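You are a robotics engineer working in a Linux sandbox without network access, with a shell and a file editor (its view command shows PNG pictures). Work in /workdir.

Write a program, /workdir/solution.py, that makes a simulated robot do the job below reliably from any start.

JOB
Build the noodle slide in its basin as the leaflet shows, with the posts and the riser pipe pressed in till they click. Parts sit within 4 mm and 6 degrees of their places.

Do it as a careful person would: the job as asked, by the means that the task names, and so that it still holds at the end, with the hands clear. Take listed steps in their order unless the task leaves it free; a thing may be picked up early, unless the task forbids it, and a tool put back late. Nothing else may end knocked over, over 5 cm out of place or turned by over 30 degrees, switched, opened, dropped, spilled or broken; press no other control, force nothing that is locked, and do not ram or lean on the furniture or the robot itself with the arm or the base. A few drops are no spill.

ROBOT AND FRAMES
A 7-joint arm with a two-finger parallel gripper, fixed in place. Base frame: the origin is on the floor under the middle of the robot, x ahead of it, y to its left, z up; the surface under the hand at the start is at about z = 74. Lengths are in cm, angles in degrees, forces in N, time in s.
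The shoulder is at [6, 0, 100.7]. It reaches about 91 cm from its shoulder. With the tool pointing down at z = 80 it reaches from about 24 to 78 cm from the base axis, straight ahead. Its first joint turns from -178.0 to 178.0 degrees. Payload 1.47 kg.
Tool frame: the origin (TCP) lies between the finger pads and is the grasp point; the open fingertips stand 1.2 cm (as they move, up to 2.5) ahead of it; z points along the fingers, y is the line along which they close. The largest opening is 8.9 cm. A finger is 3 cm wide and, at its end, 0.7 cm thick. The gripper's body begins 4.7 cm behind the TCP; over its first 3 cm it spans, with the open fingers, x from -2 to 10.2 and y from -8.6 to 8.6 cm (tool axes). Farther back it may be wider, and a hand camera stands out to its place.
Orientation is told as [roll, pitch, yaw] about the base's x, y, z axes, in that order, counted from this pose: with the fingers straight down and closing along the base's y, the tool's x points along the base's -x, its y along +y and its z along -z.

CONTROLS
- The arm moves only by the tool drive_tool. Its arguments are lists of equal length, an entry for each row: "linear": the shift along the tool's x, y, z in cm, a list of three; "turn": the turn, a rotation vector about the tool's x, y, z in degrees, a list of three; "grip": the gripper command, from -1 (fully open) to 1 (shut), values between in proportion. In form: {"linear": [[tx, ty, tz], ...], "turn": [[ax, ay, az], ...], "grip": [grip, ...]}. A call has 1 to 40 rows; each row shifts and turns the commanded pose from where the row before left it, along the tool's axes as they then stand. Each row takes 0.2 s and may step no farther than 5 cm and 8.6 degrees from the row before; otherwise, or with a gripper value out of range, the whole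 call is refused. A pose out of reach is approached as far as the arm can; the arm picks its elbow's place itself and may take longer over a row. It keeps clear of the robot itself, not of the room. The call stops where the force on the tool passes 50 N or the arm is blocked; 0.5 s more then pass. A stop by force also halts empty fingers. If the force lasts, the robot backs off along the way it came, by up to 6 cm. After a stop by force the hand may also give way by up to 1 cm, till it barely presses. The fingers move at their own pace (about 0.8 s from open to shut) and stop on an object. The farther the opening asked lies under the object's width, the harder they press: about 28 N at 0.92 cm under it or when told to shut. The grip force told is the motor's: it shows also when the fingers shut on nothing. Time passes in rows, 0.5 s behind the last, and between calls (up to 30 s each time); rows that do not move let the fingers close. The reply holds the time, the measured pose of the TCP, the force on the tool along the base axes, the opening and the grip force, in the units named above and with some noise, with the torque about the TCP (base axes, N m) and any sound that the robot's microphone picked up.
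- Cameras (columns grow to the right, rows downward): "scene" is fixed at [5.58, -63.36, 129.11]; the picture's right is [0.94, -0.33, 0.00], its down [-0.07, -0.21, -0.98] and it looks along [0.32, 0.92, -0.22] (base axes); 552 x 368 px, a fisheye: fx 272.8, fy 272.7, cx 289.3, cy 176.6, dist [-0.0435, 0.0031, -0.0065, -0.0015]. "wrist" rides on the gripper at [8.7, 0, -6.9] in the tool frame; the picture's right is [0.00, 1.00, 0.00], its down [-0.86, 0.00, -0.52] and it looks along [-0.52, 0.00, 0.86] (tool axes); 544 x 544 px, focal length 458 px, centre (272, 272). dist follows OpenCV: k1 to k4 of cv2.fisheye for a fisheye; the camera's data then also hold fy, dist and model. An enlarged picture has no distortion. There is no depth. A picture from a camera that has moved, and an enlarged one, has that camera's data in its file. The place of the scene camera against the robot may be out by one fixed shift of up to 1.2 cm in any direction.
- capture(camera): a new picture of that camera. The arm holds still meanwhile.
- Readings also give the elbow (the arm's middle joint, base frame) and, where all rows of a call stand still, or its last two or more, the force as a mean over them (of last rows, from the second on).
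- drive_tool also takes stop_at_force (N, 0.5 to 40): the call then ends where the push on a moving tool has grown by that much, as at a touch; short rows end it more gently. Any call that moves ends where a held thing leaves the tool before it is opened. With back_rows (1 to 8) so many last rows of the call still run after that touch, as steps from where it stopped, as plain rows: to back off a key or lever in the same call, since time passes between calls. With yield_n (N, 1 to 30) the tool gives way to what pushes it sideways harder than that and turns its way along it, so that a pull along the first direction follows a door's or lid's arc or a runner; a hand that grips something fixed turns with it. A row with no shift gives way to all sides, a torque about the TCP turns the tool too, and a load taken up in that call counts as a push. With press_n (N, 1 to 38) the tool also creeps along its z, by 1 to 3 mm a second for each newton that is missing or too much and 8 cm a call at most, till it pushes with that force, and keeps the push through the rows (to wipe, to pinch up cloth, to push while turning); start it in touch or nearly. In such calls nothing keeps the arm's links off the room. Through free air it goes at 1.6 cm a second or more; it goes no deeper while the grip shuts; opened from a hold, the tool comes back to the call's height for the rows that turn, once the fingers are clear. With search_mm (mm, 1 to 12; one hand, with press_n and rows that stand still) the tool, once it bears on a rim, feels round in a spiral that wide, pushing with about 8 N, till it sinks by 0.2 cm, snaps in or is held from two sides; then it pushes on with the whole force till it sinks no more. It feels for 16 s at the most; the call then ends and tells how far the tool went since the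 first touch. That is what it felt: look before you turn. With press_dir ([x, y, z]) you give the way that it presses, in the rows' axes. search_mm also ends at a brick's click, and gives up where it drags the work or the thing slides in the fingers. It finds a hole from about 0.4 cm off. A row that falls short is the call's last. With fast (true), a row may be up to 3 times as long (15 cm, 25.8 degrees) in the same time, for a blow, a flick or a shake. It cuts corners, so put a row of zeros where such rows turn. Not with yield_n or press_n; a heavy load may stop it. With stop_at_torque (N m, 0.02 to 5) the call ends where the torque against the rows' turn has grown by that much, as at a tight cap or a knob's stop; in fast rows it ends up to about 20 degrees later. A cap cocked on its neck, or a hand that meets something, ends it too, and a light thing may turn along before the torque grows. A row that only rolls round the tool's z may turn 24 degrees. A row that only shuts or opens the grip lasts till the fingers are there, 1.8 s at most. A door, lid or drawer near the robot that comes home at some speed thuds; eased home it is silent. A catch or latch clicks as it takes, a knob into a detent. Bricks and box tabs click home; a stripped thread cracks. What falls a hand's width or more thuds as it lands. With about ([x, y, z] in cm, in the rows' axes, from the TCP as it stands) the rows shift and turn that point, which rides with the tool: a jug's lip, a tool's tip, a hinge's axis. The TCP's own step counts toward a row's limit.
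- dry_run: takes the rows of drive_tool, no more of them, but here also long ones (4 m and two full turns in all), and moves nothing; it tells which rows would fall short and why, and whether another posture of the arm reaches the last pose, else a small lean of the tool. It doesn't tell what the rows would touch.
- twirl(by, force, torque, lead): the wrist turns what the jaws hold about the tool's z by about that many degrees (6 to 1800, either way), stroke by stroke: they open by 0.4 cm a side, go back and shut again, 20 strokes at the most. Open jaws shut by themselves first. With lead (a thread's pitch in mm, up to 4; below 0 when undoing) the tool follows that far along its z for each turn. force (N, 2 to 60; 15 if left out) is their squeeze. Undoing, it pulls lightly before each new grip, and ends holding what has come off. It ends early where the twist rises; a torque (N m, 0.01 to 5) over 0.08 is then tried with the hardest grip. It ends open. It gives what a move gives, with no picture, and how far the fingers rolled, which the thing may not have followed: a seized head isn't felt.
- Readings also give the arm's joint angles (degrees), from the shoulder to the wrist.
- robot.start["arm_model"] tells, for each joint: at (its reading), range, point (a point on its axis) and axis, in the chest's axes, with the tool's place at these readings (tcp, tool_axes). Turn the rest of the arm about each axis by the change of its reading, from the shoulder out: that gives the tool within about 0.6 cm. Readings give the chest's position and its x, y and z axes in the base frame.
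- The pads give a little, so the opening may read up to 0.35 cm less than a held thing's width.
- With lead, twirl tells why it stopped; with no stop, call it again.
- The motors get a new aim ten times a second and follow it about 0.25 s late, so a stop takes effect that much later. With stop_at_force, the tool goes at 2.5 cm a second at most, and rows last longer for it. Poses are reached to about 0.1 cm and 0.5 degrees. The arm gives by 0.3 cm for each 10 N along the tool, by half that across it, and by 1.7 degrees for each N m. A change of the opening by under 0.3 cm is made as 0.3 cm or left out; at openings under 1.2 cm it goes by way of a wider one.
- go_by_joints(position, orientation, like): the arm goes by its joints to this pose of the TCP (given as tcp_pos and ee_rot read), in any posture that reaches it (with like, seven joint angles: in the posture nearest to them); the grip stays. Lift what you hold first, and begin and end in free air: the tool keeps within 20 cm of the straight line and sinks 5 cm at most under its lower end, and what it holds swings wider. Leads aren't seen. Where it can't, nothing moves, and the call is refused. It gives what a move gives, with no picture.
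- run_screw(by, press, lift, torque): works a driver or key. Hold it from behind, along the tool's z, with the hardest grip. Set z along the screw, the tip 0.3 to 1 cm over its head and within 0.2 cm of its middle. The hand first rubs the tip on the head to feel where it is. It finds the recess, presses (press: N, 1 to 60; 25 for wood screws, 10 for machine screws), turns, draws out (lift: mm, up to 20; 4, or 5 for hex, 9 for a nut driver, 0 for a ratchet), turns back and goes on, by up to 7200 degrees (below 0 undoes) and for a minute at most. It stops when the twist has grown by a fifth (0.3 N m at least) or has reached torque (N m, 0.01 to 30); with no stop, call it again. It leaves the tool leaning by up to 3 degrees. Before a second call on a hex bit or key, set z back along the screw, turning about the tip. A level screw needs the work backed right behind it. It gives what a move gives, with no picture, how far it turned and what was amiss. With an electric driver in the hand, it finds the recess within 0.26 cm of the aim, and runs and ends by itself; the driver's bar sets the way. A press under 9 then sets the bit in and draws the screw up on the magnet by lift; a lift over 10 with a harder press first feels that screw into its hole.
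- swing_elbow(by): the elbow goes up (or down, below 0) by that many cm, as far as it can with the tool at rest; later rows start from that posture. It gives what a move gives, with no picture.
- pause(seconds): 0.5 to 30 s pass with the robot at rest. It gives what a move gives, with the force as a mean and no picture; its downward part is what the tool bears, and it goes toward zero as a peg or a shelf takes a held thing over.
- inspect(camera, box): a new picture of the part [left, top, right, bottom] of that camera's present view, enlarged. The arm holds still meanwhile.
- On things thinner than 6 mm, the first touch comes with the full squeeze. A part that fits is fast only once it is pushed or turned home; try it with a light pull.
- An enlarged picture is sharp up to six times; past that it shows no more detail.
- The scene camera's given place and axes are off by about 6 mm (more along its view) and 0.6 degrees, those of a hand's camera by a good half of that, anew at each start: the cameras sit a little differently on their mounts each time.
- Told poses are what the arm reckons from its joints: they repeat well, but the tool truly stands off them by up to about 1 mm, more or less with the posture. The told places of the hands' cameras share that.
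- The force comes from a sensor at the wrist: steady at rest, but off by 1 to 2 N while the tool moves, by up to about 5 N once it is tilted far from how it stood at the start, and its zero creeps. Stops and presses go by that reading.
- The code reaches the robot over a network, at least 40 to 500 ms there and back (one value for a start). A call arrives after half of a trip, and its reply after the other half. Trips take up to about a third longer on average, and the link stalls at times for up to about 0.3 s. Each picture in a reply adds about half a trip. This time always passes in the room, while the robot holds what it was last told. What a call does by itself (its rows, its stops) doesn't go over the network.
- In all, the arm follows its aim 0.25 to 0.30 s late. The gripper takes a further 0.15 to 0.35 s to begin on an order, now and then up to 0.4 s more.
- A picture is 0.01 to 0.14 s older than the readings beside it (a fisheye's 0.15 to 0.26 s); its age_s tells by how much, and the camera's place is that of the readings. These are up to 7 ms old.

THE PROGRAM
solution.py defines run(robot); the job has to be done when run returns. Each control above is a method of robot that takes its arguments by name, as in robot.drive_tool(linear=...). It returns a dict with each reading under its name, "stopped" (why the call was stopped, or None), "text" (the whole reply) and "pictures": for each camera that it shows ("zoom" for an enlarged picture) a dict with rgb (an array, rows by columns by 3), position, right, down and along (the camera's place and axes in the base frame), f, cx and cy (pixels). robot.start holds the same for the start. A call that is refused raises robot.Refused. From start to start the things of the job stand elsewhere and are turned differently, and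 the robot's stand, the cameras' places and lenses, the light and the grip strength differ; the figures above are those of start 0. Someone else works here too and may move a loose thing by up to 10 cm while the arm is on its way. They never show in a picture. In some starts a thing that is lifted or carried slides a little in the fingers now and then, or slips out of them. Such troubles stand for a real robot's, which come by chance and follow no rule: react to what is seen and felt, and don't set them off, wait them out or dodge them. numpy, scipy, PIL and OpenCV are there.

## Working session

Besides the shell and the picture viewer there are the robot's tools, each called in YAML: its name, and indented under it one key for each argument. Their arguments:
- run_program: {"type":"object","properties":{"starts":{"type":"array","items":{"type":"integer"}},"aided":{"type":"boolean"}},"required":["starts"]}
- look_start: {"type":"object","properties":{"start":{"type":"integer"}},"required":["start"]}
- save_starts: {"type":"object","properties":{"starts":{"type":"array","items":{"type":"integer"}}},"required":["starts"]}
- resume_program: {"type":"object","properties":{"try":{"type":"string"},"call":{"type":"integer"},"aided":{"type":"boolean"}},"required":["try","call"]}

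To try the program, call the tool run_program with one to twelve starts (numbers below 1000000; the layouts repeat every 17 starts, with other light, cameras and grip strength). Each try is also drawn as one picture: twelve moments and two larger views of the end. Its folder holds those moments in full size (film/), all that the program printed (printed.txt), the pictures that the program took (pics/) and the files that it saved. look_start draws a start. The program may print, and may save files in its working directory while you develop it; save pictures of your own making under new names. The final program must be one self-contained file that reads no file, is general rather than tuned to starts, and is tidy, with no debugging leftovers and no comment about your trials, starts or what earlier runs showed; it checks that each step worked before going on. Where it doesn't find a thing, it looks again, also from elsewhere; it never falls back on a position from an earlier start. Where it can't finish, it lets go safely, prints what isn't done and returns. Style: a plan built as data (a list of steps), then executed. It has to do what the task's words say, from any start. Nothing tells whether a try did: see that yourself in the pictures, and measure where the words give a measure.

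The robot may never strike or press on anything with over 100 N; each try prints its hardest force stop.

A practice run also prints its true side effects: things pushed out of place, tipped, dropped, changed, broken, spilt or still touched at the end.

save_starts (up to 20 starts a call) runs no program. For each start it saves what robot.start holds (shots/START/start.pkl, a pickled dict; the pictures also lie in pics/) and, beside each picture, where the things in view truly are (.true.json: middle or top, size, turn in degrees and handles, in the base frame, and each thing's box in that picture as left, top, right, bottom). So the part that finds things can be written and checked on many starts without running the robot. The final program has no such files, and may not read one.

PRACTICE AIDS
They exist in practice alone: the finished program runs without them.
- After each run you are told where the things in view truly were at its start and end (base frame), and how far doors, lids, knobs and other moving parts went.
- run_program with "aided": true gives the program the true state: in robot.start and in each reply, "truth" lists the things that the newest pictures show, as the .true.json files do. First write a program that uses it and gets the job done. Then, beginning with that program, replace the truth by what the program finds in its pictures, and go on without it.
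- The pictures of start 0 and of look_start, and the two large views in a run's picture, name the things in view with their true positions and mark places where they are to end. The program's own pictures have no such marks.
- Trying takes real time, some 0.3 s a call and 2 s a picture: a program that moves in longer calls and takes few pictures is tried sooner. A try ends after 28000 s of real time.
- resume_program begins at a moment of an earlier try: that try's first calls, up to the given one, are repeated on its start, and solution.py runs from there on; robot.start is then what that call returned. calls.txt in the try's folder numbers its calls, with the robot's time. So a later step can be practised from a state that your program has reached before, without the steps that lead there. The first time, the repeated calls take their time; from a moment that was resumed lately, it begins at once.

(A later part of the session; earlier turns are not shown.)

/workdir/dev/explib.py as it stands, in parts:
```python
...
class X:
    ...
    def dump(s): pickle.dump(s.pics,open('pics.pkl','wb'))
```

```bash
cd /workdir; cat src/c_shapes.py src/e_world.py; cat dev/z_dev.py build.sh
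```

```text
# ---------------------------------------------------------------- shapes of the things

WOOD, GREEN, PALE, BLUE, RED, TAN, GREY, DARK, UNSEEN = range(9)


def lathe(profile, x=0.0, y=0.0, arc=360):
    """A grid of points: a profile of (radius, height) turned about an upright axis."""
    radius, height = np.array(profile, float).T
    turn = np.radians(np.arange(0, arc + 1, 11.25))
    return np.stack([x + np.outer(radius, np.cos(turn)), y + np.outer(radius, np.sin(turn)),
                     np.outer(height, np.ones(len(turn)))], -1)


def rounded(profile, half_x, half_y, x=0.0, steps=4):
    """A grid of points: a profile of (offset, height) led round a rectangle; offset -1 is the middle."""
    offset, height = np.array(profile, float).T
    corner = np.r_[np.repeat(np.arange(4), steps + 1), 0]
    turn = np.radians(90 * corner + np.r_[np.tile(np.linspace(0, 90, steps + 1), 4), 0])
    ring = (offset >= 0)[:, None]
    return np.stack([x + ring * (np.outer(offset, np.cos(turn)) + half_x * np.array([1, -1, -1, 1])[corner]),
                     ring * (np.outer(offset, np.sin(turn)) + half_y * np.array([1, 1, -1, -1])[corner]),
                     np.outer(height, np.ones(len(turn)))], -1)


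def block(half_x, half_y, low, high, x=0.0):
    return rounded([(-1, low), (0, low), (0, high), (-1, high)], half_x, half_y, x, 1)


def socket(outer, mouth, bore, top, x, y, floor=0.8):
    return lathe([(outer, 0.8), (outer, top), (mouth, top), (bore, top - 0.16), (bore, floor), (0, floor)], x, y)


class Shape:
    """A mesh made of coloured grids, with its edges and an even cloud of points on its faces."""

    def __init__(self, pieces, spacing=0.22):
        self.corners = np.concatenate([grid.reshape(-1, 3) for grid, _ in pieces])
        faces, colours, first = [], [], 0
        for grid, colour in pieces:
            index = first + np.arange(grid.size // 3).reshape(grid.shape[:2])
            a, b, c, d = (part.ravel() for part in (index[:-1, :-1], index[:-1, 1:], index[1:, 1:], index[1:, :-1]))
            faces += [np.c_[a, b, c], np.c_[a, c, d]]
            colours += 2 * [np.repeat(np.broadcast_to(colour, len(grid) - 1), grid.shape[1] - 1)]
            first += index.size
        _, kept, same = np.unique(self.corners.round(4) + 0.0, axis=0, return_index=True, return_inverse=True)
        faces = kept[same.ravel()][np.concatenate(faces)]
        a, b, c = self.corners[faces].transpose(1, 0, 2)
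        normals = np.cross(b - a, c - a)
        area = norm(normals, axis=1) / 2
        real = area > 1e-7
        self.faces, self.colours, area = faces[real], np.concatenate(colours)[real], area[real]
        self.normals = normals[real] / (2 * area[:, None])

        sides = np.sort(self.faces[:, [0, 1, 1, 2, 2, 0]].reshape(-1, 2), 1)
        self.edges, one = np.unique(sides, axis=0, return_index=True)
        other = len(sides) - 1 - np.unique(sides[::-1], axis=0, return_index=True)[1]
        self.beside = np.c_[one, other] // 3
        self.sharp = np.einsum("ij,ij->i", *self.normals[self.beside.T]) < 0.8

        random = np.random.default_rng(0)
        face = random.choice(len(area), int(6 * area.sum() / spacing ** 2), p=area / area.sum())
        points = np.einsum("ij,ijk->ik", random.dirichlet([1, 1, 1], len(face)), self.corners[self.faces[face]])
        even = np.sort(np.unique(np.floor(points / spacing), axis=0, return_index=True)[1])
        self.points, self.point_faces = points[even], face[even]
        hull = np.r_[self.corners, self.points]
        self.cloud = hull[np.unique(np.floor(hull / 0.5), axis=0, return_index=True)[1]]
        self.low, self.high = self.corners.min(0), self.corners.max(0)
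        self.middle = (self.low + self.high) / 2
        self.radius = norm(self.corners - self.middle, axis=1).max()

    def resting(self, turn):
        """The pose of the shape, so turned, with its middle over the origin and its lowest point at zero."""
        return shift(*-apply(turn, self.middle)[:2], -apply(turn, self.corners)[:, 2].min()) @ turn


def rod_shape(radius, length, colour):
    return Shape([(lathe([(0, 0), (0.8 * radius, 0), (radius, 0.2 * radius), (radius, length - 0.2 * radius),
                          (0.8 * radius, length), (0, length)]), colour)])


def chute_shape(half, feet, rim):
    """A sloping half pipe on two sockets, closed at its high end (-x)."""
    outer, inner, back = 2.4, 2.1, 0.32 - half
    pipe = lathe([(0, -half), (outer, -half), (outer, half), (inner, half), (inner, back), (0, back)], arc=180)
    cut = np.array([[(-half, 0, 0), (back, 0, 0)], [(-half, outer, 0), (back, inner, 0)],
                    [(half, outer, 0), (half, inner, 0)]])
    slope = shift(z=rim) @ about(Y, 4)
    pieces = [(pipe[..., [2, 0, 1]] * [1, -1, -1], [PALE, GREEN, PALE, PALE, PALE]),
              (cut, PALE), (cut[:, ::-1] * [1, -1, 1], PALE)]
    return Shape([(apply(slope, grid), colour) for grid, colour in pieces]
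                 + [(lathe([(0, 0), (1.43, 0), (1.43, rim - 2.25 - 0.07 * x), (0, rim - 2.25 - 0.07 * x)], x), GREEN)
                    for x in (-feet, feet)])


POST_SOCKETS = {"short": [(-2.2, -7), (8.8, -7)], "medium": [(11.8, 5.5), (11.8, -1.3)], "tall": [(-5.8, 7), (5.2, 7)]}
DISH_HOLDERS = [(-4, 0), (1.2, 0), (6.4, 0)]
PUMP_RING, STRAINER_RING = (-13.5, 7), (-11.2, -6.2)
RACK_SLOTS = [(x, 2.55) for x in (-7.5, -2.5, 2.5, 7.5)] + [(x, -2.6) for x in (-5, 0, 5)]
FLOOR = 0.8

SHAPES = {
    "basin": Shape(
        [(rounded([(1.6, 0.1), (1.6, 4.25), (1.26, 4.25), (1.26, FLOOR), (-1, FLOOR)], 16.4, 10.4), GREY),
         (socket(3.21, 3.0, 2.85, 1.7, *PUMP_RING), GREY), (socket(3.71, 3.5, 3.35, 1.4, *STRAINER_RING), GREY)]
        + [(socket(1.45, 1.17, 1.02, 3.2, *at), GREY) for pair in POST_SOCKETS.values() for at in pair]
        + [(socket(2.26, 2.02, 1.87, 4.2, *at, floor=3.6), GREY) for at in DISH_HOLDERS], 0.3),
    "leaflet": Shape([(apply(shift(z=1) @ about(Y, 30), block(0.15, 21, 0, 29.7, 0.15)), GREY),
                      (block(9.8, 20, 0, 0.3, 10.2), GREY)], 0.45),
    "rack": Shape([(block(9.6, 4.75, 0, FLOOR), GREY)]
                  + [(socket(1.5, 1.25, 1.12, 2.7, *at), GREY) for at in RACK_SLOTS]),
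    "strainer": Shape([(lathe([(0, 0), (3.22, 0), (3.22, 1.05), (4.5, 2.9), (4.5, 4.4), (4.2, 4.4), (4.2, 2.95),
                               (2.9, 1.1), (2.9, 0.3), (0, 0.3)]), TAN)]),
    "screen": Shape([(lathe([(2.45, 0), (2.77, 0), (2.77, 3.6), (2.45, 3.6), (2.45, 0)]),
                      [GREY, DARK, GREY, DARK])]),
    "pump": Shape([(lathe([(0, 0), (2.2, 0), (2.37, 0.17), (2.37, 5.18), (2.1, 5.45), (1.25, 5.45), (1.25, 7.3),
                           (0.98, 7.3), (0.82, 7.14), (0.82, 5.5), (0, 5.5)]), BLUE)]),
    "dish": Shape([(lathe([(0, 0), (1.75, 0), (1.75, 0.65), (2.25, 1.4), (2.25, 3.2), (1.95, 3.2), (1.95, 1.4),
                           (1.45, 0.65), (1.45, 0.3), (0, 0.3)]), 5 * [RED] + 4 * [DARK])]),
    "short post": rod_shape(1.0, 5.5, GREEN),
    "medium post": rod_shape(1.0, 10.5, GREEN),
    "tall post": rod_shape(1.0, 15.0, GREEN),
    "riser": rod_shape(0.8, 16.8, GREY),
    "long chute": chute_shape(11.27, 5.5, 4.69),
    "short chute": chute_shape(8.0, 3.4, 4.55),
    "spout": Shape([(lathe([(0, 0), (1.3, 0), (1.3, 3.4), (1.1, 3.6), (0, 3.6)]), BLUE),
                    (lathe([(0, 0), (0.62, 0), (0.7, 2.4), (0, 2.4)], 4.23), BLUE),
                    (rounded([(-1, 2.1), (0.1, 2.1), (0.25, 2.25), (0.25, 3.2), (0.1, 3.35), (-1, 3.35)],
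                             2.23, 0.55, 2.48, 2), BLUE)]),
}

RODS = ("riser", "tall post", "medium post", "short post")
CHUTES = ("long chute", "short chute")
FIXTURES = ("basin", "leaflet", "rack")
ROUND = RODS + ("strainer", "screen", "pump", "dish")
ENDS_ALIKE = RODS + ("screen",)
TILTS = {"strainer": (0, 66, 88, 180), "dish": (0, 70, 90, 180), "spout": (0, 90, -90, 180),
         **dict.fromkeys(ENDS_ALIKE + ("pump",), (0, 90)), **dict.fromkeys(CHUTES, (0, 77, -77, 180)),
         **dict.fromkeys(FIXTURES, (0,))}


def rest_turns(kind):
    """The ways a thing can lie on the table, the upright one first."""
    return [about(Y if kind in ROUND else X, tilt) for tilt in TILTS[kind]]


def hand_boxes(opening):
    """Boxes (x, y, z from; x, y, z to) round the half of the hand with y > 0, in tool axes; the finger first."""
    pad, tip = opening / 2, fingertip(opening)
    return np.array([(-1.6, pad, tip - 4.15, 1.6, pad + 0.72, tip),
                     (-0.8, pad, tip - 4.2, 0.8, pad + 1.42, tip - 0.8),
                     (-1.4, pad, tip - 5.4, 1.4, pad + 1.8, tip - 4.0),
                     (-1.2, 0, -10, 1.2, pad + 3.4, tip - 4.7),
                     (-1.2, 0, -10, 1.2, 0.75 * pad + 6.1, tip - 5.9),
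                     (-2.8, -1, -16, 3.4, 5.7, -4.3),
                     (-4.3, -1, -30, 4.3, 5.7, -7),
                     (-6.3, -1, -12.8, 0, 2.2, -7.8),
                     (7, -1, -11, 11.6, 2.6, -6.2),
                     (0, -1, -13.8, 9.5, 2, -8.7)])


def fingertip(opening):
    """How far the fingertips stand ahead of the TCP."""
    return np.sqrt(5.5 ** 2 - (opening / 2 - 0.9) ** 2) - 2.98


@dataclass(eq=False)
class Thing:
    """A thing with its pose on another or in the base frame; sure tells whether its foot is known from its head."""
    kind: str
    local: np.ndarray
    on: object = None
    sure: bool = True

    @property
    def shape(self):
        return SHAPES[self.kind]

    @property
    def pose(self):
        return self.local if self.on is None else self.on.pose @ self.local

    @property
    def middle(self):
        return apply(self.pose, self.shape.middle)

    @property
    def tilt(self):
        return angle(self.pose[:3, 2], Z)


    @property
    def cloud(self):
        return apply(self.pose, self.shape.cloud)

    @property
    def end_for_end(self):
        """The pose with the ends swapped, in which the thing looks much the same."""
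        if self.kind in CHUTES:
            pipe = shift(z=self.shape.high[2] - 0.07 * self.shape.high[0]) @ about(Y, 4)
            return self.pose @ pipe @ about(Z, 180) @ inv(pipe)
        return self.pose @ shift(z=self.shape.high[2]) @ about(Y, 180)

    def move_to(self, place):
        self.local = place if self.on is None else inv(self.on.pose) @ place

# ---------------------------------------------------------------- what is known of the table

COUNTS = {"basin": 1, "leaflet": 1, "rack": 1, "long chute": 2, "short chute": 1, "strainer": 1, "pump": 1,
          "spout": 1, "dish": 3, "screen": 1, "riser": 1, "tall post": 2, "medium post": 2, "short post": 2}
BELIEVABLE, CONVINCING = 0.38, 0.52


class World:
    """The things found so far, and the means to find the rest in pictures."""

    def __init__(self):
        self.things, self.lost, self.optics = [], [], Optics()
        self.table = np.array([MAP_CORNER, MAP_CORNER + PIXEL * np.array(MAP_SIZE)])

    def all(self, kind):
        return [thing for thing in self.things if thing.kind == kind]

    def one(self, kind):
        return next(iter(self.all(kind)), None)

    def others(self, thing):
        return [other for other in self.things if other is not thing]

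    def missing(self):
        return [kind for kind, count in COUNTS.items() if len(self.all(kind)) < count]

    def forget(self, thing):
        """Drops a thing that is gone, with what stood on it, and notes where to look for it."""
        self.things = [other for other in self.others(thing) if other.on is not thing]
        self.lost.append(thing.middle)

    def balance_white(self, views):
        """Takes white from the basin or, before that is found, from the lightest pixels."""
        basin = self.one("basin")
        if basin:
            spots = [(view, view.skin(basin, view.triangles(self.others(basin)))[0]) for view in views]
            rgb = np.concatenate([view.rgb[pixels[:, 1], pixels[:, 0]] for view, pixels in spots])
        else:
            rgb = np.concatenate([view.rgb[::4, ::4].reshape(-1, 3) for view in views])
            rgb = rgb[rgb.min(1) >= np.percentile(rgb.min(1), 94)]
        self.optics.white = tuple(np.median(hues(rgb[rgb.max(1) <= max(245, np.median(rgb.max(1)))]), 0))

    def measure_table(self, views):
        """Finds the table's near, right and left edges, where its wood ends."""
        wood = np.any([table_map(view, []) == WOOD for view in views], 0)
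        wood = cv2.morphologyEx(wood.astype(np.uint8), cv2.MORPH_OPEN, np.ones((5, 5))) > 0
        near = np.median(wood[:, wood.sum(0) > 40].argmax(0))
        across = wood[int(near) + 10:int(near) + 100]
        right, left = np.median(across.argmax(1)), MAP_SIZE[1] - np.median(across[:, ::-1].argmax(1))
        self.table = MAP_CORNER + PIXEL * np.array([(near, right), (MAP_SIZE[0], left)])

    def over_table(self, point, margin=0.0):
        return (point[:2] > self.table[0] + margin).all() and (point[:2] < self.table[1] - margin).all()

    def calibrate(self, views):
        """Finds how the camera sits on its mount from views of the basin from several sides."""
        basin, sightings = self.one("basin"), []
        points = basin.shape.points[:60]
        for view in views:
            alone = fit(basin, [view], [], ANY_POSE, (1.2, 0.6, 0.3))
            pixels = view.project(apply(alone.pose, points))
            sightings.append((view, view.within(pixels), pixels))

        def placed(x):
            return basin.local @ twist([x[6], x[7], 0, 0, 0, x[8]])

        def misses(x):
            self.optics.mount = x[:6].copy()
            return np.concatenate([(view.project(apply(placed(x), points)) - pixels)[seen].ravel()
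                                   for view, seen, pixels in sightings] + [2 * x[:6]])

        best = least_squares(misses, np.zeros(9), loss="soft_l1").x
        self.optics.mount, basin.local = best[:6], placed(best)
        basin.local = fit(basin, views, [], calibrate=True).local
        return evidence(basin, views, [])

    def overlaps(self, thing):
        """Whether the thing would be in the place of a known one."""
        near = [other.cloud for other in self.things if other.kind not in ("basin", "rack")
                and norm(other.middle - thing.middle) < other.shape.radius + thing.shape.radius]
        return bool(near) and (cKDTree(np.concatenate(near)).query(thing.cloud)[0] < 0.5).mean() > 0.4

    def best_match(self, found, views, freedom=ON_TABLE):
        """The guess that fits these views best, with its evidence."""
        starts, most = [], 16 if freedom is ANY_POSE else 3
        for _, thing in sorted(found, key=lambda guess: -guess[0]):
            rivals = [start for start in starts if norm(start.middle - thing.middle) < 2]
            if (len(starts) < most + 4 and len(rivals) < most and self.over_table(thing.middle)
                    and not any(same_pose(thing, rival, 2, 25) for rival in rivals)):
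                starts.append(thing)
        fits = [fit(thing, views, self.things, freedom, (4, 2, 0.7) if thing.kind == "leaflet" else (1.2, 0.5))
                for thing in starts]
        rated = [(thing, evidence(thing, views, self.things)) for thing in fits if not self.overlaps(thing)]
        return max((pair for pair in rated if pair[1].seen > 0.35),
                   key=lambda pair: pair[1].score * min(1, 0.5 + 0.6 * pair[1].seen), default=(None, Evidence()))

    def find_in_rack(self, views):
        rack = self.one("rack")
        for kind in RODS:
            while kind in self.missing():
                free = [Thing(kind, shift(*slot, FLOOR), rack) for slot in RACK_SLOTS]
                free = [rod for rod in free if all(norm((rod.middle - thing.middle)[:2]) > 2
                                                   for thing in self.things if thing.on is rack)]
                fits = [fit(rod, views, self.things, (0.1, 0.1, 0, 2, 2, 0), (0.3,), rod.pose) for rod in free]
                rated = [(evidence(rod, views, self.things), rod) for rod in fits]
                rated = [(proof.score, rod) for proof, rod in rated if proof.seen > 0.3 and proof.colour > 0.8]
                score, rod = max(rated, key=lambda pair: pair[0], default=(0, None))
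                if score < BELIEVABLE:
                    break
                self.things.append(Thing(kind, inv(rack.pose) @ rod.pose, rack))

    def matches(self, kind, views):
        """The best fitting new thing of this kind: upright on the table, lying on it, and in any pose."""
        maps = [table_map(view, self.things) for view in views]
        turns = rest_turns(kind)
        for some in (turns,) if kind in RODS + FIXTURES else (turns[:1], turns[1:]):
            yield self.best_match([guess for view, flat in zip(views, maps)
                                   for guess in guesses_on_table(kind, view, flat, some)], views)
        if kind not in FIXTURES and len(views) > 1:
            thing, _ = self.best_match(guesses_anywhere(kind, views, self.things, self.table), views, ANY_POSE)
            if thing:
                yield self.best_match([(1, thing), (0, Thing(kind, thing.end_for_end))], views, ANY_POSE)

    def find(self, views, kinds, enough=CONVINCING):
        """Adds what these views show of the missing things; a match with enough of a score is not tried further."""
        for kind in kinds:
            if kind in RODS and self.one("rack"):
                self.find_in_rack(views)
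            while kind in self.missing():
                best, score = None, BELIEVABLE
                for thing, proof in self.matches(kind, views):
                    log("match", kind, thing and thing.middle, thing and thing.tilt, proof, truth=thing)
                    if proof.score > score:
                        best, score = thing, proof.score + 0.03
                    if score > enough:
                        break
                if best is None:
                    break
                best.sure = kind not in ENDS_ALIKE
                self.things.append(best)

    def refit(self, thing, views, freedom, search=(0.6,), frame=None, start=None):
        """A copy of the thing as the views show it, with its evidence; it jumps only for a clearly better fit."""
        others, guess = self.others(thing), thing if start is None else Thing(thing.kind, start)
        near, far = (fit(guess, views, others, freedom, widths, frame) for widths in ((), search))
        rated = [(moved, evidence(moved, views, others)) for moved in (near, far)]
        return rated[int(rated[1][1].score > rated[0][1].score + 0.04)]

    def update(self, thing, views):
        """Moves a thing to where the views show it, or forgets it if it is gone; tells whether it was seen."""
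        freedom = (0.5, 0.5, 0.15 * (thing.kind in CHUTES), 0, 0, 4 * (thing.kind not in ROUND or thing.tilt > 4))
        if thing.tilt > 4 and len(views) > 1:
            freedom = (0.5, 0.5, 0.3, 5, 5, 5)
        moved, proof = self.refit(thing, views, freedom, (1.2, 0.5))
        if freedom[3] and thing.kind not in ENDS_ALIKE:
            rival = self.refit(thing, views, freedom, (1.2, 0.5), start=moved.end_for_end)
            moved, proof = rival if rival[1].score > proof.score else (moved, proof)
        log("update", thing.kind, moved.middle - thing.middle, proof, truth=moved)
        if proof.seen > 0.35 and proof.score > BELIEVABLE:
            gap = moved.cloud[:, 2].min() - TABLE
            thing.move_to(shift(z=-gap * (gap < 0.25 and thing.kind not in FIXTURES)) @ moved.pose)
            return True
        if proof.seen > 0.5 and proof.score < 0.25:
            self.forget(thing)
        return False

    def review(self, views, things):
        """Updates those of the things that the views do not show as expected."""
        for thing in things:
            if thing in self.things:
                proof = evidence(thing, views, self.others(thing))
                if proof.seen > 0.4 and proof.score < CONVINCING:
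                    self.update(thing, views)

# ---- development only
import pickle, traceback, time
DEBUG = False
NAMES={'noodle basin':'basin','noodle strainer':'strainer','pump screen':'screen','water pump':'pump','relish dish':'dish','pump spout':'spout','riser pipe':'riser'}
DEV = dict(n=0, calls=0, b=None, t0=time.time())
def _s(x):
    if isinstance(x, Evidence): return f'[s{x.seen:.1f} c{x.colour:.2f} e{x.edges:.2f} k{x.contour:.2f}]'
    if isinstance(x, (float, np.floating)): return f'{x:.2f}'
    if isinstance(x, np.ndarray): return '('+' '.join(f'{v+0:g}' for v in x.round(2).ravel())+')'
    if isinstance(x, str) and 'tcp_pos' in x:
        return ' | '.join(l for l in x.split('\n') if not l.startswith(('tcp_pos','ee_rot','joint','elbow','chest','t:','gripper_force','ft_torque'))).replace('the force on the tool changed by as much as was asked; the commanded pose now lies on the row\'s line, as far along as the tool got','touch').replace('gripper_width','w').replace('ft_force','F')
    return str(x)
def log(*a, truth=None):
    b = DEV['b']; s = ' '.join(map(_s, a))
    if truth is not None and DEV.get('truth'):
        c = [o for o in DEV['truth'] if NAMES.get(o['name'], o['name']) == truth.kind]
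        if c:
            o = min(c, key=lambda o: norm(o['centre'] - truth.middle))
            s += f" TRUE-EST {_s(o['centre'] - truth.middle)} tilt {o['tilt']}" + (f" dyaw {wrap(o['yaw'] - heading(truth.pose[:3, 0])):.1f}" if truth.kind not in ROUND else '')
    open('log.txt', 'a').write(f"#{DEV['calls']} {b.hand.reading['t']:.0f}s {s}\n")
def dev_picture(b, v):
    im = v.rgb.copy(); things = b.world.things
    for t in things:
        if v.may_show(t):
            _, u, _, _, c = v.outline(t, v.triangles([o for o in things if o is not t]))
            for a, cc in zip(u.round().astype(int), c): im[a[1], a[0]] = (255, 0, 255) if cc else (0, 255, 255)
    cv2.imwrite(f"v{DEV['calls']:04d}.png", im[..., ::-1])
def dev_state(b):
    w = b.world; index = {id(t): i for i, t in enumerate(w.things)}
    return dict(things=[(t.kind, t.local.copy(), 'hand' if t.on is b.hand else index.get(id(t.on))) for t in w.things], table=w.table, mount=w.optics.mount, white=w.optics.white, sure=[t.sure for t in w.things], done={PLAN.index(s): index.get(id(t)) for s, t in b.done.items()})
class _Counting:
    def __init__(s, r): s.r = r; s.start = r.start; s.Refused = r.Refused
    def __getattr__(s, k):
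        def f(**kw):
            DEV['calls'] += 1; r = getattr(s.r, k)(**kw)
            DEV['truth'] = r.get('truth') or DEV.get('truth')
            if k == 'capture' and DEV['b']:
                pickle.dump(dict(pic=r['pictures']['wrist'], hand=DEV['b'].hand.pose, width=DEV['b'].hand.opening, keys=list(r), truth=r.get('truth'), state=dev_state(DEV['b'])), open(f"p{DEV['calls']:04d}.pkl", 'wb'))
            return r
        return f
_init = Builder.__init__
def _init2(self, robot): _init(self, robot); DEV['b'] = self
Builder.__init__ = _init2
_run = run
def run(robot):
    try: _run(_Counting(robot))
    except Exception:
        log(traceback.format_exc()); print(traceback.format_exc()[-120:])
    log('END', round(time.time() - DEV['t0']), 'cpu', round(time.process_time()))
#!/bin/bash
cd /workdir
if [ "$1" = final ]; then cat src/*.py | grep -vE '^\s*(log\(|dev_picture\(|for view in views: dev_picture)' > solution.py
else cat src/*.py dev/z_dev.py > solution.py; fi
[ -n "$2" ] && cat "$2" >> solution.py
python -c "exec(compile(open('/workdir/solution.py').read(),'s','exec'))"
```

```bash
cd /workdir; grep -n -E "TROUBLE|STEP|elbow" runs/014_start2/log.txt | tail -22 | cut -c1-330; echo; grep -n -E "TROUBLE|STEP|elbow|pulled|pressed|searched" runs/014_start3/log.txt | tail -32 | cut -c1-330
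```

```text
148:#257 548s STEP medium post 1.91 2.00 15 goal
158:#279 592s STEP riser 1.23 1.60 0 goal
170:#302 640s STEP tall post 1.60 2.00 15 goal
180:#325 686s STEP tall post 1.03 2.00 0 goal
190:#347 727s STEP long chute 3.22 4.80 0 goal
199:#369 768s STEP short chute 4.24 4.80 45 goal
202:#377 787s elbow (-40.2 -21.2 60.9 149 118.6 2.1 -93.8)
203:#378 788s elbow now (-36.4 -18.1 56.5 147 126.1 -0.7 -103.7)
208:#389 805s TROUBLE the hand was held up on its way F: [0.0, -0.5, 0.1] | w: 7.2 | out of reach, approached as far as the arm can: row 10 (row 10: the arm is stretched; short by 3.3 cm and 4.0 degrees)
209:#392 810s TROUBLE the hand was held up on its way F: [0.3, -0.1, 0.1] | w: 7.25 | out of reach, approached as far as the arm can: row 2 (row 2: the arm is stretched; short by 3.5 cm and 3.0 degrees)
210:#395 815s TROUBLE the hand was held up on its way F: [-0.1, -0.5, 0.0] | w: 7.25 | out of reach, approached as far as the arm can: row 2 (row 2: the arm is stretched; short by 3.4 cm and 3.0 degrees)
211:#398 819s TROUBLE the hand was held up on its way F: [0.2, -0.4, 0.1] | w: 7.25 | out of reach, approached as far as the arm can: row 2 (row 2: joint 6 at its end (1 is at the shoulder); short by 3.4 cm and 3.0 degrees)
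212:#401 824s TROUBLE the hand was held up on its way F: [0.1, -0.2, 0.2] | w: 7.25 | out of reach, approached as far as the arm can: row 2 (row 2: joint 6 at its end (1 is at the shoulder); short by 3.4 cm and 3.0 degrees)
213:#404 829s TROUBLE the hand was held up on its way F: [0.2, -0.2, 0.2] | w: 7.25 | out of reach, approached as far as the arm can: row 2 (row 2: joint 6 at its end (1 is at the shoulder); short by 3.3 cm and 3.0 degrees)
214:#407 834s TROUBLE the hand was held up on its way F: [0.1, -0.4, 0.3] | w: 7.25 | out of reach, approached as far as the arm can: row 2 (row 2: joint 6 at its end (1 is at the shoulder); short by 3.3 cm and 3.0 degrees)
215:#410 839s TROUBLE the hand was held up on its way F: [0.1, -0.2, 0.2] | w: 7.25 | out of reach, approached as far as the arm can: row 2 (row 2: joint 6 at its end (1 is at the shoulder); short by 3.1 cm and 3.0 degrees)
216:#413 844s TROUBLE the hand was held up on its way F: [0.1, -0.4, 0.3] | w: 7.25 | out of reach, approached as far as the arm can: row 2 (row 2: joint 6 at its end (1 is at the shoulder); short by 3.1 cm and 4.0 degrees)
217:#416 849s TROUBLE the hand was held up on its way F: [0.3, -0.4, 0.3] | w: 7.25 | out of reach, approached as far as the arm can: row 2 (row 2: joint 6 at its end (1 is at the shoulder); short by 2.8 cm and 4.0 degrees)
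218:#419 854s TROUBLE the hand was held up on its way F: [0.1, -0.3, 0.2] | w: 7.25 | out of reach, approached as far as the arm can: row 2 (row 2: joint 6 at its end (1 is at the shoulder); short by 3.1 cm and 4.0 degrees)
219:#422 859s TROUBLE the hand was held up on its way F: [0.1, -0.6, 0.4] | w: 7.25 | out of reach, approached as far as the arm can: row 2 (row 2: joint 6 at its end (1 is at the shoulder); short by 3.0 cm and 4.0 degrees)
220:#425 864s TROUBLE the hand was held up on its way F: [0.3, -0.4, 0.3] | w: 7.2 | out of reach, approached as far as the arm can: row 2 (row 2: joint 6 at its end (1 is at the shoulder); short by 2.7 cm and 4.0 degrees)
221:#428 868s TROUBLE the hand was held up on its way F: [0.5, 0.0, 0.0] | w: 7.25 | out of reach, approached as far as the arm can: row 2 (row 2: joint 6 at its end (1 is at the shoulder); short by 3.1 cm and 5.0 degrees)

123:#203 430s elbow now (-110.4 13.8 43.7 153.4 -19.3 -26.4 -5.3)
126:#211 449s elbow (15.1 -7.7 32.2 145.3 -48.7 59.5 -50.4)
127:#212 450s elbow now (15.1 -7.8 32.2 145.3 -48.6 59.5 -50.4)
133:#220 466s pressed 79.57 F: [-6.9, -4.6, 30.6] | mean force: [-5.64, -3.57, 24.93] | w: 2.0
134:#221 469s pressed 79.55 F: [-7.7, -5.5, 36.0] | mean force: [-8.15, -5.56, 36.26] | w: 2.0
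135:#222 470s pulled True 79.55 F: [-0.1, -0.5, -0.5] | w: 2.0 | stopped in row 2: touch
137:#230 485s STEP short post 25.91 5.50 45 stage 90
139:#235 506s TROUBLE the hand was held up on its way F: [-0.1, 1.0, -0.8] | w: 7.92 | the forearm leant on something, up to 53 N | hardest press of base, trunk or arm so far: 53 N | stops so far: 1 | stopped in row 9: the arm was blocked (forearm on something outside); the commanded pose is now the measured one
141:#241 516s STEP short post 31.01 5.50 45 stage 90
143:#246 536s TROUBLE the hand was held up on its way F: [0.1, 1.1, -0.2] | w: 8.85 | the forearm leant on something, up to 57 N | hardest press of base, trunk or arm so far: 55 N | stops so far: 2 | stopped in row 8: the arm was blocked (forearm on something outside); the commanded pose is now the measured one
144:#249 545s elbow (-28.7 28.5 25.1 110 65.5 0.3 -82.4)
145:#250 546s elbow now (-28.7 28.6 25.1 110 65.5 0.3 -82.4)
147:#253 548s TROUBLE there is no way to take the short post F: [-0.2, 1.2, -0.2] | w: 8.85 | hardest press of base, trunk or arm so far: 55 N | stops so far: 2
151:#261 570s searched []
152:#264 578s elbow (-34.1 29.2 28.2 109.7 60.1 5 -83.9)
153:#265 578s elbow now (-34.1 29.2 28.1 109.7 60.1 5 -83.8)
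155:#266 578s TROUBLE there is no way to take the short post F: [-0.7, 0.4, -0.6] | w: 8.85 | out of reach, approached as far as the arm can: row 1 | hardest press of base, trunk or arm so far: 55 N | stops so far: 2
159:#274 600s searched []
161:#278 607s TROUBLE there is no way to take the short post F: [-0.3, 0.4, -0.7] | w: 8.85 | hardest press of base, trunk or arm so far: 55 N | stops so far: 2
162:#281 619s elbow (-1.6 31.4 -25.8 54.1 13.1 96.8 136.2)
163:#282 620s elbow now (-1.7 31.4 -25.8 54.1 13.1 96.8 136.2)
167:#287 630s searched []
169:#291 636s TROUBLE there is no way to take the short post F: [-0.2, 0.8, -1.1] | w: 8.85 | hardest press of base, trunk or arm so far: 55 N | stops so far: 2
170:#294 648s elbow (-1.7 30.8 -25.4 55.1 12.6 96.1 136.2)
171:#295 649s elbow now (-1.7 30.8 -25.4 55.2 12.6 96.1 136.2)
175:#300 659s searched []
177:#304 667s TROUBLE there is no way to take the short post F: [-0.2, 0.6, -0.9] | w: 8.85 | hardest press of base, trunk or arm so far: 55 N | stops so far: 2
178:#307 678s elbow (-1.9 31.8 -25.8 53.5 13.3 97.2 136.2)
179:#308 679s elbow now (-1.9 31.8 -25.8 53.4 13.3 97.2 136.1)
183:#313 689s searched []
185:#317 698s TROUBLE there is no way to take the short post F: [-0.2, 0.6, -0.5] | w: 8.85 | hardest press of base, trunk or arm so far: 55 N | stops so far: 2
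189:#325 719s searched []
```

```bash
cd /workdir; sed -n 112,147p runs/014_start3/log.txt | cut -c1-330; echo; sed -n 196,209p runs/014_start2/log.txt | cut -c1-300; sed -n 205,250p runs/014_start3/calls.txt | cut -c1-200
```

```text
#177 375s STEP short post 14.92 2.00 1 stage 90
#181 393s update short post (0.01 -0.09 0) [s1.0 c0.93 e0.60 k0.94] TRUE-EST (-0.1 0.04 -0.06) tilt 90
#185 399s gripped short post 2.00 F: [-0.2, 0.4, -0.1] | mean force: [-0.27, 0.27, -0.01] | w: 1.95
#188 404s held (-0.1 -0.04 0.14 0.02 1.3 -0.35) [s1.0 c0.98 e0.92 k1.00] TRUE-EST (-0.03 -0.04 0.09) tilt 89
#190 409s held (0.07 0.01 -0.02 0 0.24 -0.02) [s1.0 c0.98 e0.89 k1.00] TRUE-EST (-0.03 -0.02 0.13) tilt 89
#194 414s laid (0.04 -0.04 -0.09) F: [-0.2, 0.3, 0.5] | w: 1.95 | stopped in row 9: touch
#197 421s elbow (-35.7 21.1 -29 104.4 12 57.8 45.6)
#198 422s elbow now (-35.7 21.1 -29 104.5 12 57.8 45.5)
#201 425s update short post (0.26 0.21 -0.04) [s1.0 c0.94 e0.83 k1.00] TRUE-EST (-0.06 -0.01 0.04) tilt 90
#201 425s STEP short post 11.29 2.00 45 goal
#202 430s elbow (-110 13.7 43.5 153.5 -18.7 -26.5 -5.6)
#203 430s elbow now (-110.4 13.8 43.7 153.4 -19.3 -26.4 -5.3)
#205 433s update short post (0.03 -0.06 0) [s1.0 c0.97 e0.84 k1.00] TRUE-EST (-0.09 0.06 0) tilt 90
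#209 440s gripped short post 2.00 F: [-0.1, -0.3, -0.8] | mean force: [-0.36, -0.4, -0.63] | w: 2.0
#211 449s elbow (15.1 -7.7 32.2 145.3 -48.7 59.5 -50.4)
#212 450s elbow now (15.1 -7.8 32.2 145.3 -48.6 59.5 -50.4)
#213 450s basin (0.2 0.13 -0.14) [s0.4 c0.98 e0.78 k0.42] TRUE-EST (-0.15 0.15 0.03) tilt 0 dyaw -0.2
#213 450s held (0.03 0.01 0.02 -0.19 -0.52 0.45) [s0.9 c0.90 e0.86 k0.89] TRUE-EST (-0.12 0.07 0.13) tilt 179
#215 454s basin (-0.09 -0.06 0.17) [s0.2 c1.00 e0.62 k0.60] TRUE-EST (-0.09 0.05 0.03) tilt 0 dyaw -0.4
#215 454s held (0.04 0.01 -0.01 -0.05 -0.65 0.18) [s0.9 c0.92 e0.88 k0.91] TRUE-EST (-0.02 0.04 0.07) tilt 179
#219 464s lowered (0.04 0.05 -0.02) F: [-0.2, -0.8, 0.4] | w: 2.0 | stopped in row 29: touch
#220 466s pressed 79.57 F: [-6.9, -4.6, 30.6] | mean force: [-5.64, -3.57, 24.93] | w: 2.0
#221 469s pressed 79.55 F: [-7.7, -5.5, 36.0] | mean force: [-8.15, -5.56, 36.26] | w: 2.0
#222 470s pulled True 79.55 F: [-0.1, -0.5, -0.5] | w: 2.0 | stopped in row 2: touch
#230 485s update short post (0 0.03 0.05) [s1.0 c0.93 e0.73 k1.00] TRUE-EST (-0.14 0 -0.05) tilt 90
#230 485s STEP short post 25.91 5.50 45 stage 90
#234 504s update short post (0.03 0.05 0) [s1.0 c1.00 e0.74 k1.00] TRUE-EST (-0.17 -0.05 -0.05) tilt 90
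#235 506s TROUBLE the hand was held up on its way F: [-0.1, 1.0, -0.8] | w: 7.92 | the forearm leant on something, up to 53 N | hardest press of base, trunk or arm so far: 53 N | stops so far: 1 | stopped in row 9: the arm was blocked (forearm on something outside); the commanded pose is now the measured one
#241 516s update short post (0 -0.03 0.03) [s1.0 c0.98 e0.78 k1.00] TRUE-EST (-0.17 -0.02 -0.08) tilt 90
#241 516s STEP short post 31.01 5.50 45 stage 90
#245 533s update short post (0.03 0.06 0) [s1.0 c0.96 e0.75 k1.00] TRUE-EST (-0.21 -0.08 -0.04) tilt 90
#246 536s TROUBLE the hand was held up on its way F: [0.1, 1.1, -0.2] | w: 8.85 | the forearm leant on something, up to 57 N | hardest press of base, trunk or arm so far: 55 N | stops so far: 2 | stopped in row 8: the arm was blocked (forearm on something outside); the commanded pose is now the measured one
#249 545s elbow (-28.7 28.5 25.1 110 65.5 0.3 -82.4)
#250 546s elbow now (-28.7 28.6 25.1 110 65.5 0.3 -82.4)
#253 548s update short post (-0.07 -0.1 0.14) [s1.0 c0.98 e0.72 k1.00] TRUE-EST (-0.13 0.02 -0.18) tilt 90
#253 548s TROUBLE there is no way to take the short post F: [-0.2, 1.2, -0.2] | w: 8.85 | hardest press of base, trunk or arm so far: 55 N | stops so far: 2

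#364 758s lowered (-0.02 0.06 0) F: [0.0, 0.2, 0.8] | w: 4.76 | stopped in row 18: touch
#367 761s check long chute (0.09 0.03 0.03 0.33 -0.14 0.08) [s1.0 c1.00 e0.67 k0.81] [s1.0 c1.00 e0.82 k0.89] TRUE-EST (0 0.14 0.06) tilt 0 dyaw -0.1
#369 768s update short chute (0.09 0 0.01) [s1.0 c1.00 e0.86 k0.99] TRUE-EST (-0.2 -0.02 -0.06) tilt 0 dyaw 0.1
#369 768s STEP short chute 4.24 4.80 45 goal
#372 773s update short chute (-0.01 0 -0.05) [s0.8 c0.99 e0.82 k1.00] TRUE-EST (-0.19 -0.02 0) tilt 0 dyaw 0.1
#375 779s gripped short chute 4.80 F: [0.7, -0.2, 2.5] | mean force: [0.43, -0.44, 1.39] | w: 4.81
#377 787s elbow (-40.2 -21.2 60.9 149 118.6 2.1 -93.8)
#378 788s elbow now (-36.4 -18.1 56.5 147 126.1 -0.7 -103.7)
#379 788s held (-0.01 -0.12 0.09 0.48 0.01 -0.49) [s0.7 c0.99 e0.86 k0.93] TRUE-EST (-0.17 -0.1 0.07) tilt 1 dyaw -0.4
#381 790s held (0.01 0.01 0 -0.06 0.02 0.11) [s0.7 c0.99 e0.86 k0.97] TRUE-EST (-0.22 -0.06 0.07) tilt 1 dyaw 0.1
#385 797s lowered (0 0.02 0.08) F: [0.3, -0.3, 0.5] | w: 4.81 | stopped in row 18: touch
#388 801s check short chute (0.01 0 0.07 0.17 -0.11 -0.22) [s0.8 c0.95 e0.76 k0.91] [s0.8 c0.94 e0.85 k0.91] TRUE-EST (-0.18 -0.08 0.15) tilt 0 dyaw -0.1
#389 805s TROUBLE the hand was held up on its way F: [0.0, -0.5, 0.1] | w: 7.2 | out of reach, approached as far as the arm can: row 10 (row 10: the arm is stretched; short by 3.3 cm and 4.0 degrees)
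#392 810s TROUBLE the hand was held up on its way F: [0.3, -0.1, 0.1] | w: 7.25 | out of reach, approached as far as the arm can: row 2 (row 2: the arm is stretched; short by 3.5 cm and 3.0 degrees)
205 433.5 s capture
206 436.3 s drive_tool
207 437.1 s drive_tool
208 438.0 s drive_tool
209 439.5 s drive_tool
210 441.1 s drive_tool
211 449.4 s drive_tool
212 450.4 s swing_elbow
213 450.5 s capture
214 454.4 s drive_tool
215 454.5 s capture
216 456.1 s drive_tool
217 456.9 s drive_tool
218 457.8 s drive_tool
219 464.1 s drive_tool
220 466.5 s drive_tool
221 468.8 s drive_tool
222 469.8 s drive_tool
223 472.1 s drive_tool
224 474.1 s drive_tool
225 476.0 s drive_tool
226 476.1 s capture
227 483.2 s drive_tool
228 483.3 s capture
229 485.4 s drive_tool
230 485.5 s capture
231 495.4 s drive_tool
232 496.9 s drive_tool
233 503.5 s drive_tool
234 503.6 s capture
235 506.4 s drive_tool
236 508.5 s pause
237 512.2 s drive_tool
238 514.1 s drive_tool
239 514.2 s capture
240 515.8 s drive_tool
241 515.9 s capture
242 525.2 s drive_tool
243 526.6 s drive_tool
244 533.4 s drive_tool
245 533.5 s capture
246 536.3 s drive_tool
247 538.4 s pause
248 542.1 s drive_tool
249 544.6 s drive_tool
250 545.5 s swing_elbow
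```

View /workdir/runs/014_start3/film.png

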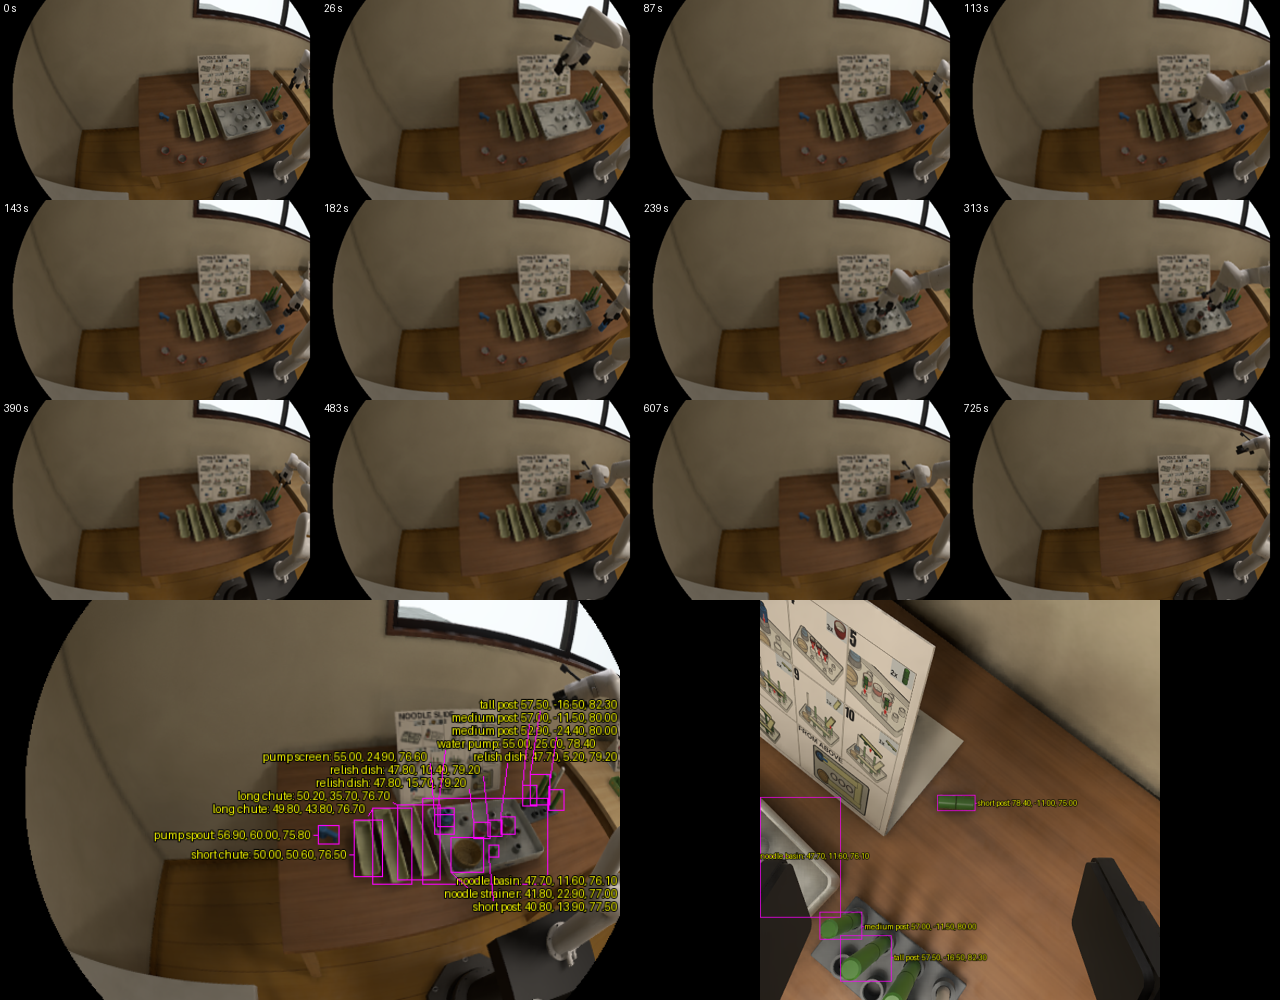

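```bash
cd /workdir; cat > /tmp/probe.py <<'EOF'

def run(robot):
    r = robot.start
    print(r['text']); print(list(r))
    import pickle
    s = robot.capture(camera='scene')
    z = robot.inspect(camera='scene', box=[380, 90, 520, 230])
    pickle.dump(dict(start={k: v for k, v in r.items()}, s=s, z=z), open('probe.pkl', 'wb'))
EOF
./build.sh final /tmp/probe.py; cat dev/t_plan.py | head -40; cat dev/lib.py
```

```text
import sys,time,pickle
for f in 'a_base b_arm c_shapes d_vision e_world f_planner i_plan'.split(): exec(compile(open(f'/workdir/src/{f}.py').read(),f,'exec'))
arm=Arm(pickle.load(open('/workdir/shots/0/start.pkl','rb')))
CAM=pose([8.68,0,-6.93],np.array([[0,1,0],[-0.8558,0,-0.5173],[-0.5173,0,0.8558]]).T)
def lean(T): return angle(-T[:3,2],Z)
def world(i):
    W=World(); th,W.table=pickle.load(open(f'/workdir/dev/world{i}.pkl','rb')); W.things=[Thing(k,p,sure=k!='short post') for k,p in th]; return W,Planner(arm,W,CAM),W.one('basin')
def chain(P,part,goal):
    out=[]
    for k in range(5):
        t0=time.time(); way=P.transfer(part,goal)
        if not np.isfinite(way.cost): out.append(f'FAIL {part.middle.round()}'); break
        st=P.stances(part.kind,way.place,[way.grip],P.terrain(part))[0]
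        pts=np.r_[hand_points(way.grip.width),apply(inv(way.grip.tool),part.shape.cloud)]
        r=P.route(way.stance.tool,st.tool,pts,P.terrain(part))
        v=P.viewpoint(part.middle,24,way.stance.tool)
        out.append(f'{way.cost:.0f} w{way.grip.width:.1f} g{way.grip.cost:.0f} take {way.stance.cost:.0f}/{lean(way.stance.tool):.0f}{"s" if way.stance.slide else ""} put {st.cost:.0f}/{lean(st.tool):.0f}{"s" if st.slide else ""}'+(' NOROUTE' if r is None else '')+(' NOVIEW' if v is None else '')+(f' STAGE{angle(way.place[:3,2],Z):.0f}' if way.place is not goal else '')+f' {time.time()-t0:.1f}s')
        part.local=way.place; part.sure=True
        if way.place is goal: break
    return ' > '.join(out)
if __name__=='__main__':
  for i in sys.argv[2:]:
    W,P,b=world(i); print(i)
    for s in PLAN:
        goal=b.pose@s.place; parts=[p for p in W.all(s.kind) if p.on is not b]
        if not parts: continue
        part=parts[0]; start=part.pose; mid=part.middle
        if sys.argv[1]=='tip':
            if len(parts)==1:
              for tilt,turn in list(zip(TILTS[s.kind],rest_turns(s.kind)))[1:]:
                spot=P.free_spots(part,P.terrain(part))[1]
                part.local=shift(*spot,TABLE)@about(Z,np.random.rand()*360)@part.shape.resting(turn); part.sure=s.kind not in ENDS_ALIKE
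                print('  ',s.kind,tilt,chain(P,part,goal))
            if s.kind=='short post':
                part.local=goal; part.local=part.end_for_end; part.sure=True; print('   flip',chain(P,part,goal))
        else:
            o=chain(P,part,goal)
            if sys.argv[1]=='all' or any(c in o for c in('FAIL','NO','STAGE')) or float(o.split()[0])>9: print('  ',s.kind,o)
        part.local,part.on=s.place,b
import sys,pickle,glob,time
for f in 'a_base b_arm c_shapes d_vision e_world f_planner i_plan'.split(): exec(compile(open(f'/workdir/src/{f}.py').read(),f,'exec'))
def log(*a,**k): pass
NAMES={'noodle basin':'basin','noodle strainer':'strainer','pump screen':'screen','water pump':'pump','relish dish':'dish','pump spout':'spout','riser pipe':'riser'}
def loadp(run,n,W=None):
    d=pickle.load(open(f'/workdir/runs/{run}/p{int(n):04d}.pkl','rb')); s=d['state']
    if W is None:
        W=World(); W.optics=Optics(s['mount'],s['white']); W.table=s['table']; W.wrist=Thing('hand',d['hand'])
        W.things=[Thing(k,l) for k,l,_ in s['things']]
        for t,(_,_,on) in zip(W.things,s['things']): t.on=W.wrist if on=='hand' else None if on is None else W.things[on]
    return W,View(d['pic'],d['hand'],d['width'],W.optics),d['truth'] or []
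def pics(run): return sorted(int(f[-8:-4]) for f in glob.glob(f'/workdir/runs/{run}/p0*.pkl')+glob.glob(f'/workdir/runs/{run}/p1*.pkl'))
def true_of(t,T):
    c=[o for o in T if NAMES.get(o['name'],o['name'])==t.kind]
    return min(c,key=lambda o:norm(o['centre']-t.middle)) if c else None
def draw(V,things,out='/workdir/pics/a.png',cols=3,sz=544,col=False):
    ims=[]
    pal=np.array([(90,55,30),(0,200,0),(200,255,120),(60,100,255),(255,0,0),(255,200,0),(0,120,120),(255,255,255),(0,0,0)],'u1')
    for v in V:
        im=pal[v.colours] if col else v.rgb.copy()
        for t in things:
            if v.may_show(t):
                _,u,_,_,c=v.outline(t,v.triangles([o for o in things if o is not t]))
                for a,cc in zip(u.round().astype(int),c): im[a[1]:a[1]+2,a[0]:a[0]+2]=(255,0,255) if cc else (0,255,255)
        ims.append(cv2.resize(im,(sz,sz),interpolation=cv2.INTER_AREA))
    while len(ims)>cols and len(ims)%cols: ims.append(ims[0]*0)
    cv2.imwrite(out,np.vstack([np.hstack(ims[i:i+cols]) for i in range(0,len(ims),cols)])[...,::-1])
```

resume_program:
  try: "014_start3"
  call: 235
  aided: true

```text
start 3: the program ran to its end; ended at 507 s after 2 calls; force stops 0; side effects: somen post high0 is still touched; picture: runs/015_start3/film.png
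truly, at the start (base frame, cm): noodle basin middle [47.7, 11.6, 76.1], turned -91.0 degrees; long chute middle [50.2, 35.7, 76.7], turned -180.0 degrees; short chute middle [50.0, 50.6, 76.5], turned 178.0 degrees; long chute middle [49.8, 43.8, 76.7], turned 179.0 degrees; relish dish middle [35.5, 62.0, 75.6], turned 72.0 degrees; relish dish middle [30.0, 54.8, 75.6], turned 99.0 degrees; relish dish middle [27.2, 45.3, 75.6], turned 42.0 degrees; pump screen middle [41.0, -26.7, 75.8], turned -165.0 degrees; water pump middle [31.3, -12.4, 77.6], turned 163.0 degrees; pump spout middle [56.9, 60.0, 75.8], turned -129.0 degrees; noodle strainer middle [41.8, -17.2, 76.2], turned -91.0 degrees; short post middle [64.4, -37.2, 75.0], turned -157.0 degrees; short post middle [78.4, -11.0, 75.0], turned -141.0 degrees; medium post middle [52.9, -24.4, 80.0], turned -85.0 degrees; medium post middle [57.0, -11.5, 80.0], turned -85.0 degrees; tall post middle [57.4, -16.5, 82.3], turned -85.0 degrees
truly, at the end (base frame, cm): noodle basin middle [47.7, 11.6, 76.1], turned -91.0 degrees; long chute middle [50.2, 35.7, 76.7], turned -180.0 degrees; short chute middle [50.0, 50.6, 76.5], turned 178.0 degrees; long chute middle [49.8, 43.8, 76.7], turned 179.0 degrees; relish dish middle [47.8, 15.7, 79.2], turned -19.0 degrees; relish dish middle [47.8, 10.4, 79.2], turned 115.0 degrees; relish dish middle [47.7, 5.2, 79.2], turned 97.0 degrees; pump screen middle [55.0, 24.9, 76.6], turned -104.0 degrees; water pump middle [55.0, 25.0, 78.4], turned -149.0 degrees; pump spout middle [56.9, 60.0, 75.8], turned -129.0 degrees; noodle strainer middle [41.8, 22.9, 77.0], turned 64.0 degrees; short post middle [40.8, 13.9, 77.5], turned 143.0 degrees; short post middle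 [78.4, -11.0, 75.0], turned -141.0 degrees; medium post middle [52.9, -24.4, 80.0], turned -85.0 degrees; medium post middle [57.0, -11.5, 80.0], turned -85.0 degrees; tall post middle [57.8, -16.5, 82.3], turned -86.0 degrees
t: 506.4
tcp_pos: [79.49, -11.86, 79.78]
ee_rot: [1.5, 46.4, -142.4]
ft_force: [-0.1, 1.0, -0.8]
ft_torque: [-0.03, -0.1, -0.11]
gripper_width: 7.92
gripper_force: 0.0
joint angles: [-29.7, 54.6, 21.2, 79.3, 47.2, 28.2, -96.7]
elbow: [30.11, -11.6, 113.71]
joints allow a turn about the tool's z of: [280.0, -130.0]
the forearm leant on something, up to 53 N
chest position: [-0.03, -0.0, 100.69]
chest axes: [[1.0, 0.0, 0.0001], [0.0, 1.0, 0.0], [-0.0001, 0.0, 1.0]]
hardest press of base, trunk or arm so far: 53 N
stops so far: 1
stopped in row 9: the arm was blocked (forearm on something outside); the commanded pose is now the measured one
['stopped', 'text', 't', 'tcp_pos', 'ee_rot', 'ft_force', 'ft_torque', 'gripper_width', 'gripper_force', 'joint angles', 'elbow', "joints allow a turn about the tool's z of", 'the forearm leant on something, up to 53 N', 'chest position', 'chest axes', 'hardest press of base, trunk or arm so far', 'stops so far', 'stopped in row 9', 'truth', 'pictures', 'arm_model']
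```

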